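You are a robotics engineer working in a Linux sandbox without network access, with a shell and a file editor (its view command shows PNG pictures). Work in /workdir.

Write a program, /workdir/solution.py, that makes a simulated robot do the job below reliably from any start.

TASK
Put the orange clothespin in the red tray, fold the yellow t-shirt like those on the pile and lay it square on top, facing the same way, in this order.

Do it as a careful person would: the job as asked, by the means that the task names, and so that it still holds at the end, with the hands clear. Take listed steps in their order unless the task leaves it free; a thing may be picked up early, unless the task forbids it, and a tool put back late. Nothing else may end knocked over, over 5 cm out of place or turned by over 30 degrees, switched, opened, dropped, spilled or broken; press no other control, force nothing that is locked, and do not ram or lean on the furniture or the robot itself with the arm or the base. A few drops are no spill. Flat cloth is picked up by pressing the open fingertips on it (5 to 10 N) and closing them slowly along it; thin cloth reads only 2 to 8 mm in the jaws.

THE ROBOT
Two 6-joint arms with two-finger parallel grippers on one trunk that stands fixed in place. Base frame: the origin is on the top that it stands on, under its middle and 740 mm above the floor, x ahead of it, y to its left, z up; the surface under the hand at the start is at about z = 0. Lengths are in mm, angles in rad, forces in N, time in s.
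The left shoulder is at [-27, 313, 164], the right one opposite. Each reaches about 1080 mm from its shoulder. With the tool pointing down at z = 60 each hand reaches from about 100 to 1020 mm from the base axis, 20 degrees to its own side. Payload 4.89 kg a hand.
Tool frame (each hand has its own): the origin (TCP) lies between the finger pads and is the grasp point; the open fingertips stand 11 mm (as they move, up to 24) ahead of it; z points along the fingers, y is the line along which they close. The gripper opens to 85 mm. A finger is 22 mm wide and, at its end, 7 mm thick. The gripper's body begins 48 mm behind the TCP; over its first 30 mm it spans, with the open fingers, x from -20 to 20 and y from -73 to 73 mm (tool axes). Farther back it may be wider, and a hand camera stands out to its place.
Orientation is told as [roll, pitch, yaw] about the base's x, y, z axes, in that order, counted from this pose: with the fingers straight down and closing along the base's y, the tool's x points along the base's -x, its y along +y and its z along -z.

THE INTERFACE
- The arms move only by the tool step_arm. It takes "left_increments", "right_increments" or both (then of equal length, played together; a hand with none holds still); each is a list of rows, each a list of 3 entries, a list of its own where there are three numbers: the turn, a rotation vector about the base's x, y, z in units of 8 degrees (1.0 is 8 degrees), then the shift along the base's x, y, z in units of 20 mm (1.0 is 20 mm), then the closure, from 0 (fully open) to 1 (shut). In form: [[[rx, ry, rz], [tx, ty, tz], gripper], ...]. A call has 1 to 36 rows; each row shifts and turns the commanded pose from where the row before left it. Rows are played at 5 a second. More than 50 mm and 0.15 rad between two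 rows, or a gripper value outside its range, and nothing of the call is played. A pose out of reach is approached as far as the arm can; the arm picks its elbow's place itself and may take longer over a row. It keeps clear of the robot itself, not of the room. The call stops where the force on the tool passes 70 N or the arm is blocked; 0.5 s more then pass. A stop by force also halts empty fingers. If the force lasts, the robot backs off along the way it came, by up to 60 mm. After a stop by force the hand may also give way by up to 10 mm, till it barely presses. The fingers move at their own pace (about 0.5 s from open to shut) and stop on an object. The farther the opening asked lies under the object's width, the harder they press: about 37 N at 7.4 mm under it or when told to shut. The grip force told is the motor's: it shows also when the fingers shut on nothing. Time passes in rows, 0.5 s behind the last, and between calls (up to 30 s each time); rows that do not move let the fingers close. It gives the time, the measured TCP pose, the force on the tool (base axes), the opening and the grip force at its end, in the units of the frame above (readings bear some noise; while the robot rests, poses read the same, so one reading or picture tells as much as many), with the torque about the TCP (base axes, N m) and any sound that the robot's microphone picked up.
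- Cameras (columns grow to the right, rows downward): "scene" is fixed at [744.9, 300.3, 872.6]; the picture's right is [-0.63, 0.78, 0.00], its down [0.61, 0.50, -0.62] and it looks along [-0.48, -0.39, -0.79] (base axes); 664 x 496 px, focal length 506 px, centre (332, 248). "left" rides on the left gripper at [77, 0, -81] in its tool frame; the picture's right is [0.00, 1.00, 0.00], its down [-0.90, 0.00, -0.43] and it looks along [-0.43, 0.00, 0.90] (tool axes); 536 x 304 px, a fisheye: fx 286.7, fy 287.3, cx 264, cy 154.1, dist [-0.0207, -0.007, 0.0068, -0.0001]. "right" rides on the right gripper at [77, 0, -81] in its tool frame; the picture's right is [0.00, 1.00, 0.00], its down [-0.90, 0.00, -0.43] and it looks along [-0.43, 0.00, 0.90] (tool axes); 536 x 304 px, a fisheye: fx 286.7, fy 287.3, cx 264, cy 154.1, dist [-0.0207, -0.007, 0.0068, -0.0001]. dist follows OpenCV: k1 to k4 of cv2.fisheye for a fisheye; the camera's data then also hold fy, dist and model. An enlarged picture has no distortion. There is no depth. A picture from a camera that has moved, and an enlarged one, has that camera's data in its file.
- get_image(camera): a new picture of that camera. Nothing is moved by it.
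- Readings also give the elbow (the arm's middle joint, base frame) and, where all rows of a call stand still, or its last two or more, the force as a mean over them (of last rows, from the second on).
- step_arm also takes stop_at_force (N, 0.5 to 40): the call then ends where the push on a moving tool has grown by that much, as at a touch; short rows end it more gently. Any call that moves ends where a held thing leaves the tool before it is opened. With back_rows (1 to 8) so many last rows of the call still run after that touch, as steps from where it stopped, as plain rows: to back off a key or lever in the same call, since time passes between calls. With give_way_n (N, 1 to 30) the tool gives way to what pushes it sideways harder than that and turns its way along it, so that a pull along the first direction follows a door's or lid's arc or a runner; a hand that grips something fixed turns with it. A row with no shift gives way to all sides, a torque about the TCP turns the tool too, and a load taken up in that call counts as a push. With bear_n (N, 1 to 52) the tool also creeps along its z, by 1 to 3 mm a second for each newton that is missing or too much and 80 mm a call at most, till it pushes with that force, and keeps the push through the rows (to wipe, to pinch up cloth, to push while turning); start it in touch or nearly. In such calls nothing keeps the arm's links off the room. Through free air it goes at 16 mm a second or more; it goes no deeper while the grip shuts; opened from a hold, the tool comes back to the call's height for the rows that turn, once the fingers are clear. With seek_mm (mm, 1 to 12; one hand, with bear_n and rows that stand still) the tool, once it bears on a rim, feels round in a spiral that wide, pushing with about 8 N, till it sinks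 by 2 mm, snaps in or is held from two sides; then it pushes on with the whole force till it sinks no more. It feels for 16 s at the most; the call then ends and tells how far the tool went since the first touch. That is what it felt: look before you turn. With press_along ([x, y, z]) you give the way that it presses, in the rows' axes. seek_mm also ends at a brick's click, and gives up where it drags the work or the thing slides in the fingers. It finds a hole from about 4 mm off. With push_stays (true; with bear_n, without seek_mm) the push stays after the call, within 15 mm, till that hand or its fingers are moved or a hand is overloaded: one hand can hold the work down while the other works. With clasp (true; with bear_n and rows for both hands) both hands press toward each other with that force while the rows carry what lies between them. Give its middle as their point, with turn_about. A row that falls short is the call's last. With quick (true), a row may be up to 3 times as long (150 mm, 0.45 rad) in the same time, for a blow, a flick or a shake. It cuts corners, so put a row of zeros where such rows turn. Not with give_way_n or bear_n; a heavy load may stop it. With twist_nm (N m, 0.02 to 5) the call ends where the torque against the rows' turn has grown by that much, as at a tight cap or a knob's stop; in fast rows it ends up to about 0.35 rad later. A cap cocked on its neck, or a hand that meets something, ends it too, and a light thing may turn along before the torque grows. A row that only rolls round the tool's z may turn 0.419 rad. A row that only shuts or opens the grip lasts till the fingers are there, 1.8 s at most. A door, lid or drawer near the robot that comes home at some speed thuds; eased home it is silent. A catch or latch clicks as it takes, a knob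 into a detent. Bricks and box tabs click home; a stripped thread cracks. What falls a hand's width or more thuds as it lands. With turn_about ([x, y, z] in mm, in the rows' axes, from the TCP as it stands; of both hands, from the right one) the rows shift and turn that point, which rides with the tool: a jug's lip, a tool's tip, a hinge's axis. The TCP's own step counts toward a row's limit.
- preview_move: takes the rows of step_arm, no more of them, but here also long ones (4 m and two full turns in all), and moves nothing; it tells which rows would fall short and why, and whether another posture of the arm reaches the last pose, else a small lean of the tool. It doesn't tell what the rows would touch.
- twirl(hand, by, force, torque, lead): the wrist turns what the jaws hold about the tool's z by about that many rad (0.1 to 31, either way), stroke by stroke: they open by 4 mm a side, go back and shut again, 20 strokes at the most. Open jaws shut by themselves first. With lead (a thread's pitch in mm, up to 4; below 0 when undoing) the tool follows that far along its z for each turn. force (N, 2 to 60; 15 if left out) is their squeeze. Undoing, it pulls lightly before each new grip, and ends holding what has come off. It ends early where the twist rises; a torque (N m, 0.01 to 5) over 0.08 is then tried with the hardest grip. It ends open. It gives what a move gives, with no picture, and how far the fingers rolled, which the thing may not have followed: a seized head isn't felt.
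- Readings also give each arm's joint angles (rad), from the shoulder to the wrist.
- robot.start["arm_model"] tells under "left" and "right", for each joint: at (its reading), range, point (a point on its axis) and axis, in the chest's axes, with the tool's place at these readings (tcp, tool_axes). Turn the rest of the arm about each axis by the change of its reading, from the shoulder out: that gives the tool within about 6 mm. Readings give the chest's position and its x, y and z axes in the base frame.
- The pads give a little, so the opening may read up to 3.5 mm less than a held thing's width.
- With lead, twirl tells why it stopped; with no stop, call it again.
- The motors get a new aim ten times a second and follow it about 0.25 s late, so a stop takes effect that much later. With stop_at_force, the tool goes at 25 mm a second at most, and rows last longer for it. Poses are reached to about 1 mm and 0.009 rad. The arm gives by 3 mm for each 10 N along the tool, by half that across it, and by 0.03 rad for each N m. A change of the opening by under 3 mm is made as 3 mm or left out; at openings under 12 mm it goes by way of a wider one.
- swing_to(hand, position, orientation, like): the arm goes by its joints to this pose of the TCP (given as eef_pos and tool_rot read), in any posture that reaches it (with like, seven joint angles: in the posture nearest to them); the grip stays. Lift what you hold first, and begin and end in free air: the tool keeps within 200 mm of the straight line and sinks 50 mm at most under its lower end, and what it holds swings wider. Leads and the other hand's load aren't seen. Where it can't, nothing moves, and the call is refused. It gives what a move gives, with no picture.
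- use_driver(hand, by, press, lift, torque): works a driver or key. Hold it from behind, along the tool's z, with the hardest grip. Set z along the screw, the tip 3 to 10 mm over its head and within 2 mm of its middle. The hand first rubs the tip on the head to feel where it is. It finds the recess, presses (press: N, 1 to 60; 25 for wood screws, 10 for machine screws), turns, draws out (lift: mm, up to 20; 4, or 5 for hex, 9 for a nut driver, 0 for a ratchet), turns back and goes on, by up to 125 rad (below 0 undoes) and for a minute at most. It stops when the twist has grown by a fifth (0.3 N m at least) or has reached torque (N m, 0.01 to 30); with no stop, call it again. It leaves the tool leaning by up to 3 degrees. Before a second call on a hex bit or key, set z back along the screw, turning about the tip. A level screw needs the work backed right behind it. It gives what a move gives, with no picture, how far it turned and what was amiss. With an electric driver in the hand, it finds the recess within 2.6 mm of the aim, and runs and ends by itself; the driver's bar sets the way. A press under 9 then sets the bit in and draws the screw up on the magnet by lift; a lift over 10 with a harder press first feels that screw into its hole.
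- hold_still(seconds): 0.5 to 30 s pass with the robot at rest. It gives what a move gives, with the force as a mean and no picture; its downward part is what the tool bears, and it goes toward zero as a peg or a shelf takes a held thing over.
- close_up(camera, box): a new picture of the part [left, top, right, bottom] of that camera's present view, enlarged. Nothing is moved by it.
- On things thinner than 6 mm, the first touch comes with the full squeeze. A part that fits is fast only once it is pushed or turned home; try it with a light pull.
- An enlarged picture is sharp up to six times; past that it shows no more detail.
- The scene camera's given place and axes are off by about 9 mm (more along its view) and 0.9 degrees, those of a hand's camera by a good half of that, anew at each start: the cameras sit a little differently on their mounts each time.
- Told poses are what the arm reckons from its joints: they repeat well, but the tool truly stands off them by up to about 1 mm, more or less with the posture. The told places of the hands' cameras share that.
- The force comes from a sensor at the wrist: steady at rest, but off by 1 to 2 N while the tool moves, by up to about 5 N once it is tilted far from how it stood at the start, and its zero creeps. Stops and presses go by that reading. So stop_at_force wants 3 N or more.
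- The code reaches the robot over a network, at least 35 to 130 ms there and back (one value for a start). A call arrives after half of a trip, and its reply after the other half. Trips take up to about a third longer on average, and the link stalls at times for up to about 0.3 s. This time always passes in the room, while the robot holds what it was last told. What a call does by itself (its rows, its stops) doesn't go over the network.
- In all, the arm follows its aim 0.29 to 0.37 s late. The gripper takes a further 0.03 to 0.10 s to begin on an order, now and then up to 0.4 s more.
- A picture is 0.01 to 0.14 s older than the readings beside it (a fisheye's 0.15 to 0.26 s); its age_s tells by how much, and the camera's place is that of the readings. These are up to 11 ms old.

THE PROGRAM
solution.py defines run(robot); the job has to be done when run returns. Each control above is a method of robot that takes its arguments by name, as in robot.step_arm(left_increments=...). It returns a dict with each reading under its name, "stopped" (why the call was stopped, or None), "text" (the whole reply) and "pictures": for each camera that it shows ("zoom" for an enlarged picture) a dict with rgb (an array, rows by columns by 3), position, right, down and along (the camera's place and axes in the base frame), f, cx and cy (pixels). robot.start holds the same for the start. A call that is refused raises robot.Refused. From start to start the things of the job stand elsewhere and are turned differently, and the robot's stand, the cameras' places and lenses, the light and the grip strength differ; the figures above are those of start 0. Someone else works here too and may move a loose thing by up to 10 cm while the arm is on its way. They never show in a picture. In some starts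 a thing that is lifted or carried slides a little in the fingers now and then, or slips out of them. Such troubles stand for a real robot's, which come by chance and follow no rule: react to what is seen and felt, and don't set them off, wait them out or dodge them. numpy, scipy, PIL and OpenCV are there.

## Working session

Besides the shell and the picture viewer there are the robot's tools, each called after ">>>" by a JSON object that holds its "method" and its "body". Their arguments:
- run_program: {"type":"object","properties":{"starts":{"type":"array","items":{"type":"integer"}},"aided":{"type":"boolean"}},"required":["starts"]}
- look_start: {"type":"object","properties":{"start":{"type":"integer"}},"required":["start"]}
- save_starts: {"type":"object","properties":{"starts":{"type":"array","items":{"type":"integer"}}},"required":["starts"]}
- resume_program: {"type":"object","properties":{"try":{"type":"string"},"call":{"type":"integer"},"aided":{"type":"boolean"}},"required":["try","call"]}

Start 0 reads:
t: 0.0
left_eef_pos: [387.9, -19.4, 355.8]
left_tool_rot: [0.0, 0.0, 0.0]
left_wrist_force: [0.0, 0.0, 0.0]
left_torque: [0.0, 0.0, 0.0]
left_grip_width: 85.2
left_finger_force: 0.1
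left_joint angles: [0.682, 0.094, 0.0, 1.45, 1.545, 1.571, 0.682]
left_elbow: [85.9, 390.1, 587.0]
right_eef_pos: [485.9, -520.0, 310.0]
right_tool_rot: [0.0, -0.001, -0.001]
right_wrist_force: [0.0, 0.0, 0.0]
right_torque: [0.0, 0.0, 0.0]
right_grip_width: 85.2
right_finger_force: 0.1
right_joint angles: [-0.543, -0.176, 0.0, 1.826, 1.649, 1.569, -0.541]
right_elbow: [0.1, -375.2, 581.9]
chest position: [-0.1, -0.0, 164.1]
chest axes: [[1.0, 0.0, 0.0], [0.0, 1.0, 0.0], [0.0, 0.0, 1.0]]
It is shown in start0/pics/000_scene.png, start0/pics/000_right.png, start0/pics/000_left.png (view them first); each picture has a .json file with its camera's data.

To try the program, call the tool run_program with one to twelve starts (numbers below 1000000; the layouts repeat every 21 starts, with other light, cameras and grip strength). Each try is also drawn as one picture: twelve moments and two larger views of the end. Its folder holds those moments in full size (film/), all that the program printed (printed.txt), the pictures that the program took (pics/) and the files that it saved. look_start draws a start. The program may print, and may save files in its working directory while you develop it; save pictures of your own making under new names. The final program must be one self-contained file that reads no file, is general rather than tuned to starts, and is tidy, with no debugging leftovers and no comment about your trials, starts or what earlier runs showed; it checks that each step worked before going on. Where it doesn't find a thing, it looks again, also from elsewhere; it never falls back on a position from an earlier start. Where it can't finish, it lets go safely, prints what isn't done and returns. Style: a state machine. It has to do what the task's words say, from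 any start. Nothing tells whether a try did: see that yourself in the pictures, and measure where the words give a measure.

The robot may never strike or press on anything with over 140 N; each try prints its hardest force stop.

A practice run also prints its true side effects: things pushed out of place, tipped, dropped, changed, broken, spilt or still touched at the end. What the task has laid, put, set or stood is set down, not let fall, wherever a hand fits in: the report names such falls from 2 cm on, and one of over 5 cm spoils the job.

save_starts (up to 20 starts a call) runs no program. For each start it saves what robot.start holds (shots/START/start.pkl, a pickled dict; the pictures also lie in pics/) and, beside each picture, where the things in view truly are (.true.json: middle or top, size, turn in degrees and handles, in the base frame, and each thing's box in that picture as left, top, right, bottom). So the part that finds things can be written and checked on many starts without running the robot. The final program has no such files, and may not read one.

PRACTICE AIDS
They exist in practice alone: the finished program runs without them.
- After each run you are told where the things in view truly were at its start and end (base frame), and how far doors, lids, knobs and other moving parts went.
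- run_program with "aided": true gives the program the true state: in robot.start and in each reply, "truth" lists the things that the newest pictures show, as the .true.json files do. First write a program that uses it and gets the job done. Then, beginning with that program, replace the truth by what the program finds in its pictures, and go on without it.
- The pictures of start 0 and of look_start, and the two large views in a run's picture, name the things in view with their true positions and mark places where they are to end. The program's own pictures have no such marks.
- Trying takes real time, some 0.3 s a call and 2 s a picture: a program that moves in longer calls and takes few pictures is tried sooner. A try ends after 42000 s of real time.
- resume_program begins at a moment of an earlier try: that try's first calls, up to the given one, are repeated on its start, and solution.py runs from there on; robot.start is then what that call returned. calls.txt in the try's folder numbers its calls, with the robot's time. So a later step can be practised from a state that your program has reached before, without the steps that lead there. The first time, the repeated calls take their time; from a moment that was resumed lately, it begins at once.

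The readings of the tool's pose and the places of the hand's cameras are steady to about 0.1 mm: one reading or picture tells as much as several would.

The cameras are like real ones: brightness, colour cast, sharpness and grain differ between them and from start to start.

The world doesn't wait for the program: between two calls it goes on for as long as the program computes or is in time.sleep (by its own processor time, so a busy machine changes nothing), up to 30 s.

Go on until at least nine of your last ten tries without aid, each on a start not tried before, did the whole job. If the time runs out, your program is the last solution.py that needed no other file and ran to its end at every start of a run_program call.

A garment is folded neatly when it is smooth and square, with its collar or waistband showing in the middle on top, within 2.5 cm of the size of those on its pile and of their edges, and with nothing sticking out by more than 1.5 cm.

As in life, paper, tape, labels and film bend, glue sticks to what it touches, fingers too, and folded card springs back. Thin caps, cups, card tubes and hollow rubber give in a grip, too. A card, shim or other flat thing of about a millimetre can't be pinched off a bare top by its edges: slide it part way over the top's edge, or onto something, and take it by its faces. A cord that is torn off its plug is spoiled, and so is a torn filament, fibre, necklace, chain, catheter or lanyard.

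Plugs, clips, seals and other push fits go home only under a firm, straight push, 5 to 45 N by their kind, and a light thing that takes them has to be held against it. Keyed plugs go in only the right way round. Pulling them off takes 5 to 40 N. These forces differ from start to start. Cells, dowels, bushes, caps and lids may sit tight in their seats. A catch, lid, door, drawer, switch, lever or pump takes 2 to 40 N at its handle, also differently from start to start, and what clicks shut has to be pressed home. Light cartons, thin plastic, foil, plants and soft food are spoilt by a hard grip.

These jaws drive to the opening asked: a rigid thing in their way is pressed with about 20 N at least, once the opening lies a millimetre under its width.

```bash
cd /workdir; ls -laR . | head -50; cat start0/pics/*.json; nproc; free -g; python3 -c "import cv2, numpy, scipy; print(cv2.__version__, numpy.__version__, scipy.__version__)"
```

```text
.:
total 16
drwxr-xr-x  4 agent agent 4096 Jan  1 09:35 .
drwxr-xr-x 22 root  root  4096 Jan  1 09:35 ..
drwxr-xr-x  2 agent agent 4096 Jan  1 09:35 pics
drwxr-xr-x  3 agent agent 4096 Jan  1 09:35 start0

./pics:
total 8
drwxr-xr-x 2 agent agent 4096 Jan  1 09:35 .
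drwxr-xr-x 4 agent agent 4096 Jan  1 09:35 ..

./start0:
total 12
drwxr-xr-x 3 agent agent 4096 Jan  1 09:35 .
drwxr-xr-x 4 agent agent 4096 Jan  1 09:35 ..
drwxr-xr-x 2 agent agent 4096 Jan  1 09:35 pics

./start0/pics:
total 944
drwxr-xr-x 2 agent agent   4096 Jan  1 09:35 .
drwxr-xr-x 3 agent agent   4096 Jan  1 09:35 ..
-rw-r--r-- 1 agent agent    266 Jan  1  1970 000_left.json
-rw-r--r-- 1 agent agent 196444 Jan  1  1970 000_left.png
-rw-r--r-- 1 agent agent    270 Jan  1  1970 000_right.json
-rw-r--r-- 1 agent agent 214947 Jan  1  1970 000_right.png
-rw-r--r-- 1 agent agent    193 Jan  1  1970 000_scene.json
-rw-r--r-- 1 agent agent 529475 Jan  1  1970 000_scene.png
{"position": [311.3, -18.7, 437.7], "right": [-0.0009, 1.0, -0.0003], "down": [0.9018, 0.0011, 0.4321], "along": [0.4321, 0.0, -0.9018], "f": 286.7, "cx": 264.0, "cy": 154.1, "fy": 287.3, "dist": [-0.0207, -0.007, 0.0068, -0.0001], "model": "fisheye", "age_s": 0.17}{"position": [408.9, -518.4, 390.9], "right": [0.0001, 1.0, 0.0012], "down": [0.9013, -0.0006, 0.4331], "along": [0.4331, 0.0011, -0.9013], "f": 286.7, "cx": 264.0, "cy": 154.1, "fy": 287.3, "dist": [-0.0207, -0.007, 0.0068, -0.0001], "model": "fisheye", "age_s": 0.187}{"position": [744.9, 300.3, 872.6], "right": [-0.6312, 0.7756, 0.0], "down": [0.6098, 0.4963, -0.6179], "along": [-0.4793, -0.39, -0.7862], "f": 505.8, "cx": 332.0, "cy": 248.0, "age_s": 0.039}2
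               total        used        free      shared  buff/cache   available
Mem:               3           0           3           0           0           3
Swap:              0           0           0
4.12.0 2.3.5 1.16.1
```

View /workdir/start0/pics/000_scene.png

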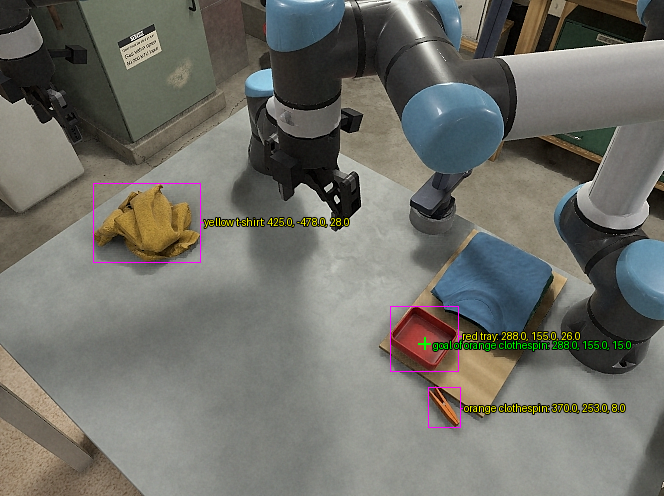

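View /workdir/start0/pics/000_right.png

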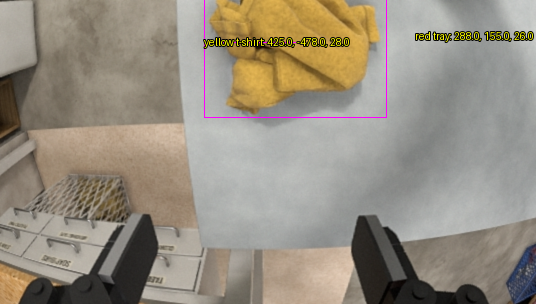

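View /workdir/start0/pics/000_left.png

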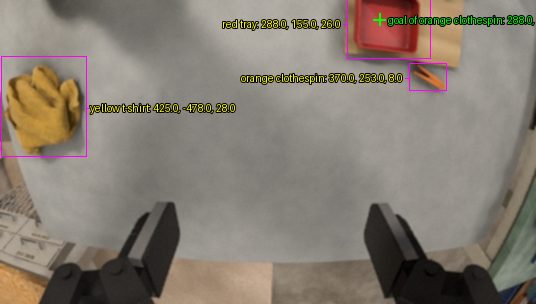

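>>> {"method": "save_starts", "body": {"starts": [0,1,2,3,4,5,6,7,8,9,10,11,12,13,14,15,16,17,18,19]}}

```text
shots/0: start.pkl, pics/000_scene.true.json, pics/000_right.true.json, pics/000_left.true.json
shots/1: start.pkl, pics/000_scene.true.json, pics/000_right.true.json, pics/000_left.true.json
shots/2: start.pkl, pics/000_scene.true.json, pics/000_right.true.json, pics/000_left.true.json
shots/3: start.pkl, pics/000_scene.true.json, pics/000_right.true.json, pics/000_left.true.json
shots/4: start.pkl, pics/000_scene.true.json, pics/000_right.true.json, pics/000_left.true.json
shots/5: start.pkl, pics/000_scene.true.json, pics/000_right.true.json, pics/000_left.true.json
shots/6: start.pkl, pics/000_scene.true.json, pics/000_right.true.json, pics/000_left.true.json
shots/7: start.pkl, pics/000_scene.true.json, pics/000_right.true.json, pics/000_left.true.json
shots/8: start.pkl, pics/000_scene.true.json, pics/000_right.true.json, pics/000_left.true.json
shots/9: start.pkl, pics/000_scene.true.json, pics/000_right.true.json, pics/000_left.true.json
shots/10: start.pkl, pics/000_scene.true.json, pics/000_right.true.json, pics/000_left.true.json
shots/11: start.pkl, pics/000_scene.true.json, pics/000_right.true.json, pics/000_left.true.json
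shots/12: start.pkl, pics/000_scene.true.json, pics/000_right.true.json, pics/000_left.true.json
shots/13: start.pkl, pics/000_scene.true.json, pics/000_right.true.json, pics/000_left.true.json
shots/14: start.pkl, pics/000_scene.true.json, pics/000_right.true.json, pics/000_left.true.json
shots/15: start.pkl, pics/000_scene.true.json, pics/000_right.true.json, pics/000_left.true.json
shots/16: start.pkl, pics/000_scene.true.json, pics/000_right.true.json, pics/000_left.true.json
shots/17: start.pkl, pics/000_scene.true.json, pics/000_right.true.json, pics/000_left.true.json
shots/18: start.pkl, pics/000_scene.true.json, pics/000_right.true.json, pics/000_left.true.json
shots/19: start.pkl, pics/000_scene.true.json, pics/000_right.true.json, pics/000_left.true.json
```

>>> {"method": "save_starts", "body": {"starts": [20,21,22,23,24,25,26,27,28,29,30,31,32,33,34,35,36,37,38,39]}}

```text
shots/20: start.pkl, pics/000_scene.true.json, pics/000_right.true.json, pics/000_left.true.json
shots/21: start.pkl, pics/000_scene.true.json, pics/000_right.true.json, pics/000_left.true.json
shots/22: start.pkl, pics/000_scene.true.json, pics/000_right.true.json, pics/000_left.true.json
shots/23: start.pkl, pics/000_scene.true.json, pics/000_right.true.json, pics/000_left.true.json
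shots/24: start.pkl, pics/000_scene.true.json, pics/000_right.true.json, pics/000_left.true.json
shots/25: start.pkl, pics/000_scene.true.json, pics/000_right.true.json, pics/000_left.true.json
shots/26: start.pkl, pics/000_scene.true.json, pics/000_right.true.json, pics/000_left.true.json
shots/27: start.pkl, pics/000_scene.true.json, pics/000_right.true.json, pics/000_left.true.json
shots/28: start.pkl, pics/000_scene.true.json, pics/000_right.true.json, pics/000_left.true.json
shots/29: start.pkl, pics/000_scene.true.json, pics/000_right.true.json, pics/000_left.true.json
shots/30: start.pkl, pics/000_scene.true.json, pics/000_right.true.json, pics/000_left.true.json
shots/31: start.pkl, pics/000_scene.true.json, pics/000_right.true.json, pics/000_left.true.json
shots/32: start.pkl, pics/000_scene.true.json, pics/000_right.true.json, pics/000_left.true.json
shots/33: start.pkl, pics/000_scene.true.json, pics/000_right.true.json, pics/000_left.true.json
shots/34: start.pkl, pics/000_scene.true.json, pics/000_right.true.json, pics/000_left.true.json
shots/35: start.pkl, pics/000_scene.true.json, pics/000_right.true.json, pics/000_left.true.json
shots/36: start.pkl, pics/000_scene.true.json, pics/000_right.true.json, pics/000_left.true.json
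shots/37: start.pkl, pics/000_scene.true.json, pics/000_right.true.json, pics/000_left.true.json
shots/38: start.pkl, pics/000_scene.true.json, pics/000_right.true.json, pics/000_left.true.json
shots/39: start.pkl, pics/000_scene.true.json, pics/000_right.true.json, pics/000_left.true.json
```

```bash
cd /workdir; ls shots/0 shots/0/pics; cat shots/0/pics/000_scene.true.json; echo; python3 -c "
import pickle
s=pickle.load(open('shots/0/start.pkl','rb'))
for k,v in s.items():
    if k=='pictures':
        for c,p in v.items(): print(c,{a:(b if a!='rgb' else b.shape) for a,b in p.items()})
    else: print(k,v)
"
mkdir -p tools view
cat > tools/mont.py <<'E'
import sys,cv2,numpy as np
def mont(ims,cols,scale=1.0,labels=None):
    h=max(i.shape[0] for i in ims);w=max(i.shape[1] for i in ims)
    rows=(len(ims)+cols-1)//cols
    out=np.zeros((rows*h,cols*w,3),np.uint8)
    for k,i in enumerate(ims):
        i=i.copy()
        if i.ndim==2: i=cv2.cvtColor(i,cv2.COLOR_GRAY2BGR)
        if labels: cv2.putText(i,str(labels[k]),(5,22),0,0.7,(255,0,255),2)
        out[k//cols*h:k//cols*h+i.shape[0],k%cols*w:k%cols*w+i.shape[1]]=i
    if scale!=1: out=cv2.resize(out,None,fx=scale,fy=scale,interpolation=cv2.INTER_AREA)
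    return out
if __name__=='__main__':
    out,cols,scale=sys.argv[1],int(sys.argv[2]),float(sys.argv[3])
    fs=sys.argv[4:]
    cv2.imwrite(out,mont([cv2.imread(f) for f in fs],cols,scale,[f.replace('/pics','').replace('.png','')[-22:] for f in fs]))
E
python3 tools/mont.py view/a.png 3 1 $(for i in 1 2 3 4 5 6 7 8 9; do echo shots/$i/pics/000_scene.png; done)
python3 tools/mont.py view/b.png 3 1 $(for i in 10 11 12 13 14 15 16 17 18 19 20 21; do echo shots/$i/pics/000_scene.png; done)
```

```text
shots/0:
pics
start.pkl

shots/0/pics:
000_left.json
000_left.png
000_left.true.json
000_right.json
000_right.png
000_right.true.json
000_scene.json
000_scene.png
000_scene.true.json
{"time_s": 0.0, "things": [{"name": "orange clothespin", "centre": [370.0, 253.0, 8.0], "size": [16.0, 72.0, 16.0], "yaw": 159.0, "tilt": 0, "foot_top_z": [0.0, 16.0], "box": [428, 387, 460, 427]}, {"name": "red tray inside", "top": [288.0, 155.0, 15.0], "size": [90.0, 80.0], "yaw": -90.0}, {"name": "yellow t-shirt", "centre": [425.0, -478.0, 28.0], "corners": [[367.0, -574.0, 11.0], [513.0, -569.0, 7.0], [468.0, -389.0, 38.0], [371.0, -371.0, 13.0]], "top_z": 73.0, "own_corners": [[374.0, -437.0, 2.0], [365.0, -528.0, 2.0], [383.0, -566.0, 1.0], [416.0, -385.0, 1.0]], "lies_open": 0.2, "neck": [508.0, -536.0, 2.0], "box": [93, 183, 200, 262]}, {"name": "red tray", "centre": [288.0, 155.0, 26.0], "size": [100.0, 90.0, 30.0], "yaw": -90.0, "tilt": 0, "foot_top_z": [11.0, 41.0], "box": [390, 306, 458, 371]}]}
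stopped None
text t: 0.0
left_eef_pos: [387.9, -19.4, 355.8]
left_tool_rot: [0.0, 0.0, 0.0]
left_wrist_force: [0.0, 0.0, 0.0]
left_torque: [0.0, 0.0, 0.0]
left_grip_width: 85.2
left_finger_force: 0.1
left_joint angles: [0.682, 0.094, 0.0, 1.45, 1.545, 1.571, 0.682]
left_elbow: [85.9, 390.1, 587.0]
right_eef_pos: [485.9, -520.0, 310.0]
right_tool_rot: [0.0, -0.001, -0.001]
right_wrist_force: [0.0, 0.0, 0.0]
right_torque: [0.0, 0.0, 0.0]
right_grip_width: 85.2
right_finger_force: 0.1
right_joint angles: [-0.543, -0.176, 0.0, 1.826, 1.649, 1.569, -0.541]
right_elbow: [0.1, -375.2, 581.9]
chest position: [-0.1, -0.0, 164.1]
chest axes: [[1.0, 0.0, 0.0], [0.0, 1.0, 0.0], [0.0, 0.0, 1.0]]
t 0.0
left_eef_pos [387.9, -19.4, 355.8]
left_tool_rot [0.0, 0.0, 0.0]
left_wrist_force [0.0, 0.0, 0.0]
left_torque [0.0, 0.0, 0.0]
left_grip_width 85.2
left_finger_force 0.1
left_joint angles [0.682, 0.094, 0.0, 1.45, 1.545, 1.571, 0.682]
left_elbow [85.9, 390.1, 587.0]
right_eef_pos [485.9, -520.0, 310.0]
right_tool_rot [0.0, -0.001, -0.001]
right_wrist_force [0.0, 0.0, 0.0]
right_torque [0.0, 0.0, 0.0]
right_grip_width 85.2
right_finger_force 0.1
right_joint angles [-0.543, -0.176, 0.0, 1.826, 1.649, 1.569, -0.541]
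right_elbow [0.1, -375.2, 581.9]
chest position [-0.1, -0.0, 164.1]
chest axes [[1.0, 0.0, 0.0], [0.0, 1.0, 0.0], [0.0, 0.0, 1.0]]
scene {'position': array([744.9, 300.3, 872.6]), 'right': array([-0.6312,  0.7756,  0.    ]), 'down': array([ 0.6098,  0.4963, -0.6179]), 'along': array([-0.4793, -0.39  , -0.7862]), 'f': 505.8, 'cx': 332.0, 'cy': 248.0, 'age_s': 0.039, 'rgb': (496, 664, 3)}
right {'position': array([ 408.9, -518.4,  390.9]), 'right': array([1.0e-04, 1.0e+00, 1.2e-03]), 'down': array([ 9.013e-01, -6.000e-04,  4.331e-01]), 'along': array([ 0.4331,  0.0011, -0.9013]), 'f': 286.7, 'cx': 264.0, 'cy': 154.1, 'fy': 287.3, 'dist': array([-0.0207, -0.007 ,  0.0068, -0.0001]), 'model': 'fisheye', 'age_s': 0.187, 'rgb': (304, 536, 3)}
left {'position': array([311.3, -18.7, 437.7]), 'right': array([-9.e-04,  1.e+00, -3.e-04]), 'down': array([0.9018, 0.0011, 0.4321]), 'along': array([ 0.4321,  0.    , -0.9018]), 'f': 286.7, 'cx': 264.0, 'cy': 154.1, 'fy': 287.3, 'dist': array([-0.0207, -0.007 ,  0.0068, -0.0001]), 'model': 'fisheye', 'age_s': 0.17, 'rgb': (304, 536, 3)}
arm_model {'left': {'at': [0.6826, 0.09338, 0.0, 1.45019, 1.54427, 1.57062, 0.68242], 'range': [[-2.96706, 2.96706], [-1.65806, 1.95477], [0.0, 0.0], [0.03491, 2.86234], [-1.15192, 4.76475], [-2.96706, 2.96706], [-3.05433, 3.05433]], 'point': [[60.0, 420.0, 0.0], [-27.1, 312.9, 0.0], [-27.1, 312.9, 0.0], [86.3, 389.6, 423.2], [390.4, 142.4, 433.8], [310.3, 43.8, 433.8], [387.9, -19.3, 333.9]], 'axis': [[0.0, 0.0, -1.0], [0.6308, 0.7759, 0.0], [0.0, 0.0, 0.0], [0.6308, 0.7759, 0.0], [-0.6308, -0.7759, 0.0], [0.7759, -0.6308, 0.0006], [-0.0004, 0.0005, 1.0]], 'slides': [False, False, False, False, False, False, False], 'tcp': [388.0, -19.4, 191.8], 'tool_axes': [[-1.0, 0.0002, -0.0004], [0.0002, 1.0, -0.0005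], [0.0004, -0.0005, -1.0]]}, 'right': {'at': [-0.54262, -0.17663, 0.0, 1.82561, 1.65003, 1.56923, -0.5414], 'range': [[-2.96706, 2.96706], [-1.65806, 1.95477], [0.0, 0.0], [0.03491, 2.86234], [-1.15192, 4.76475], [-2.96706, 2.96706], [-3.05433, 3.05433]], 'point': [[60.0, -420.0, 0.0], [131.3, -301.8, 0.0], [131.3, -301.8, 0.0], [-0.3, -375.5, 418.4], [334.4, -577.2, 387.8], [399.9, -468.5, 387.8], [485.7, -520.0, 287.9]], 'axis': [[0.0, 0.0, 1.0], [0.5163, 0.8564, 0.0], [0.0, 0.0, 0.0], [0.5163, 0.8564, 0.0], [-0.5163, -0.8564, 0.0], [-0.8564, 0.5163, -0.0011], [0.0018, 0.0008, -1.0]], 'slides': [False, False, False, False, False, False, False], 'tcp': [486.0, -519.9, 145.9], 'tool_axes': [[-1.0, 0.0011, -0.0018], [0.0011, 1.0, 0.0008], [0.0018, 0.0008, -1.0]]}}
```

View /workdir/view/a.png

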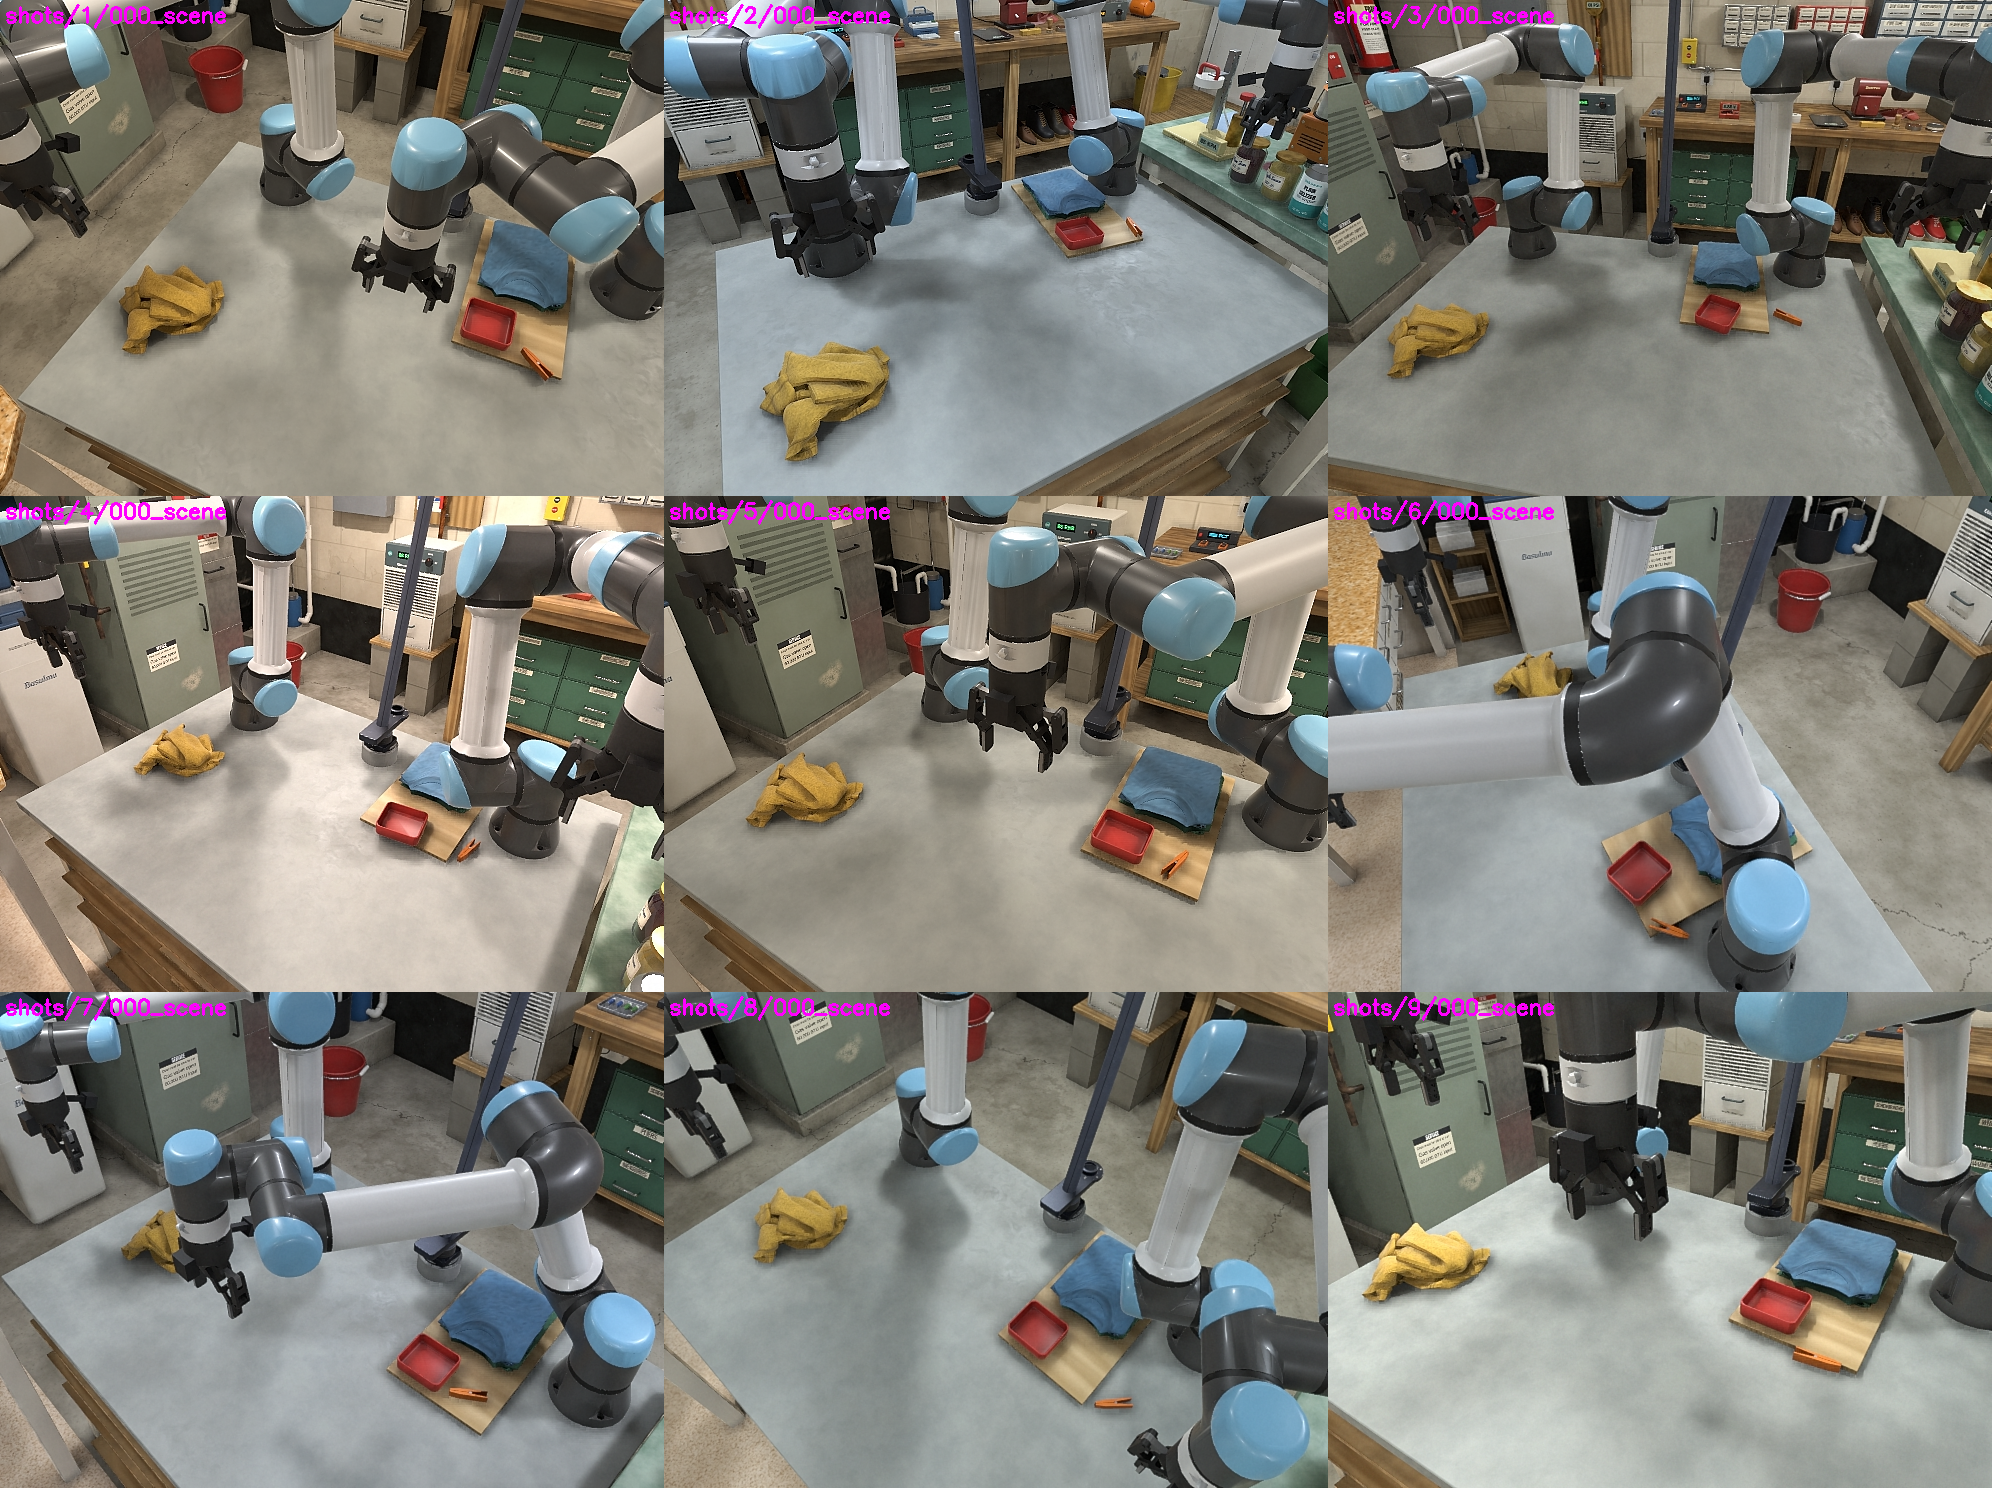

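View /workdir/view/b.png

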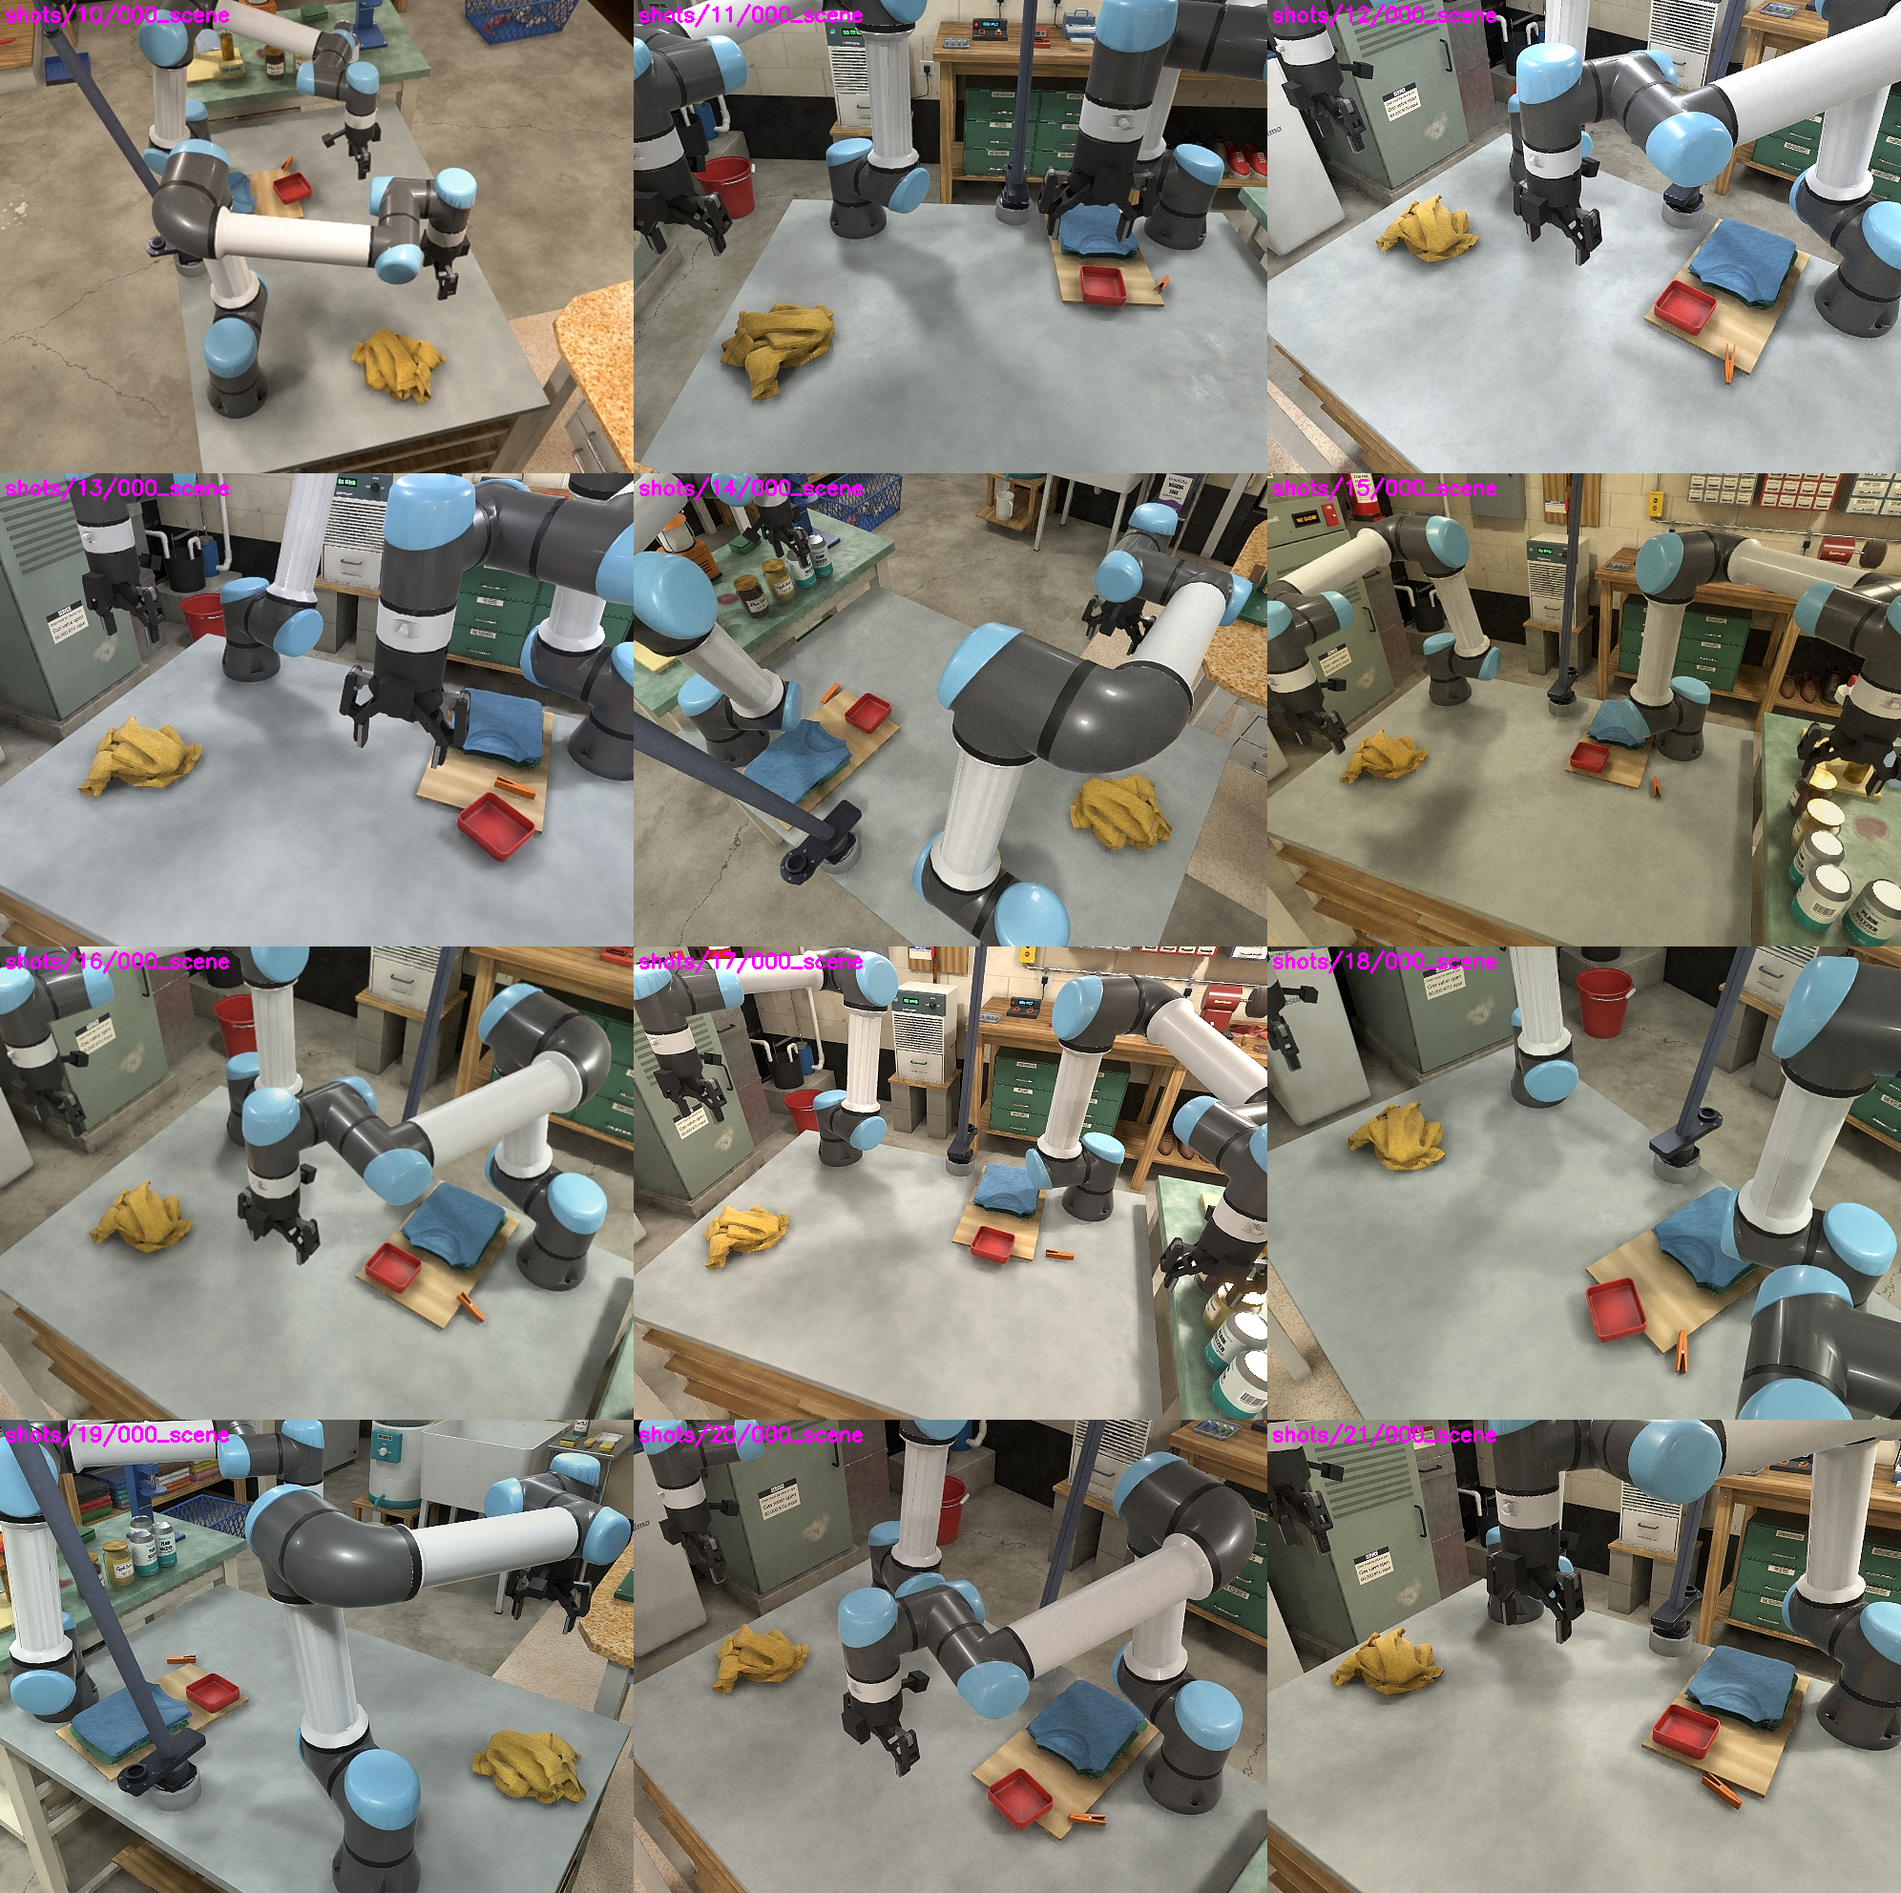

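```bash
cd /workdir; python3 -c "
import pickle,json,numpy as np
for i in range(40):
    s=pickle.load(open(f'shots/{i}/start.pkl','rb'))
    th={}
    for c in ['scene','left','right']:
        for t in json.load(open(f'shots/{i}/pics/000_{c}.true.json'))['things']: th[t['name']]=t
    y=th['yellow t-shirt'];p=th.get('orange clothespin');r=th.get('red tray')
    f=lambda a:np.array(a).astype(int).tolist()
    print(i,'sh',f(y['centre']),f(y['own_corners']),f(y['neck']),y['lies_open'],'pin',f(p['centre']),p['yaw'],p['tilt'],'tray',f(r['centre']),r['yaw'], [k for k in th if k not in('yellow t-shirt','orange clothespin','red tray','red tray inside')])
for i in range(0,24):
    s=pickle.load(open(f'shots/{i}/start.pkl','rb'))
    print(i,s['left_eef_pos'],s['left_tool_rot'],s['right_eef_pos'],s['right_tool_rot'],s['chest position'],s['pictures']['scene']['position'],s['pictures']['scene']['f'],s['pictures']['left']['f'],s['pictures']['left']['rgb'].shape, s['arm_model']['left']['point'][0],s['arm_model']['right']['point'][0])
"
```

```text
0 sh [425, -478, 28] [[374, -437, 2], [365, -528, 2], [383, -566, 1], [416, -385, 1]] [508, -536, 2] 0.2 pin [370, 253, 8] 159.0 0 tray [288, 155, 26] -90.0 []
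1 sh [505, -483, 28] [[441, -474, 2], [481, -557, 2], [514, -580, 1], [451, -408, 1]] [607, -490, 2] 0.21 pin [332, 258, 19] -35.0 0 tray [286, 151, 26] -89.0 []Traceback (most recent call last):
  File "<string>", line 10, in <module>
    print(i,'sh',f(y['centre']),f(y['own_corners']),f(y['neck']),y['lies_open'],'pin',f(p['centre']),p['yaw'],p['tilt'],'tray',f(r['centre']),r['yaw'], [k for k in th if k not in('yellow t-shirt','orange clothespin','red tray','red tray inside')])
                                                                                                                                 ~^^^^^^^^^^
TypeError: 'NoneType' object is not subscriptable
```

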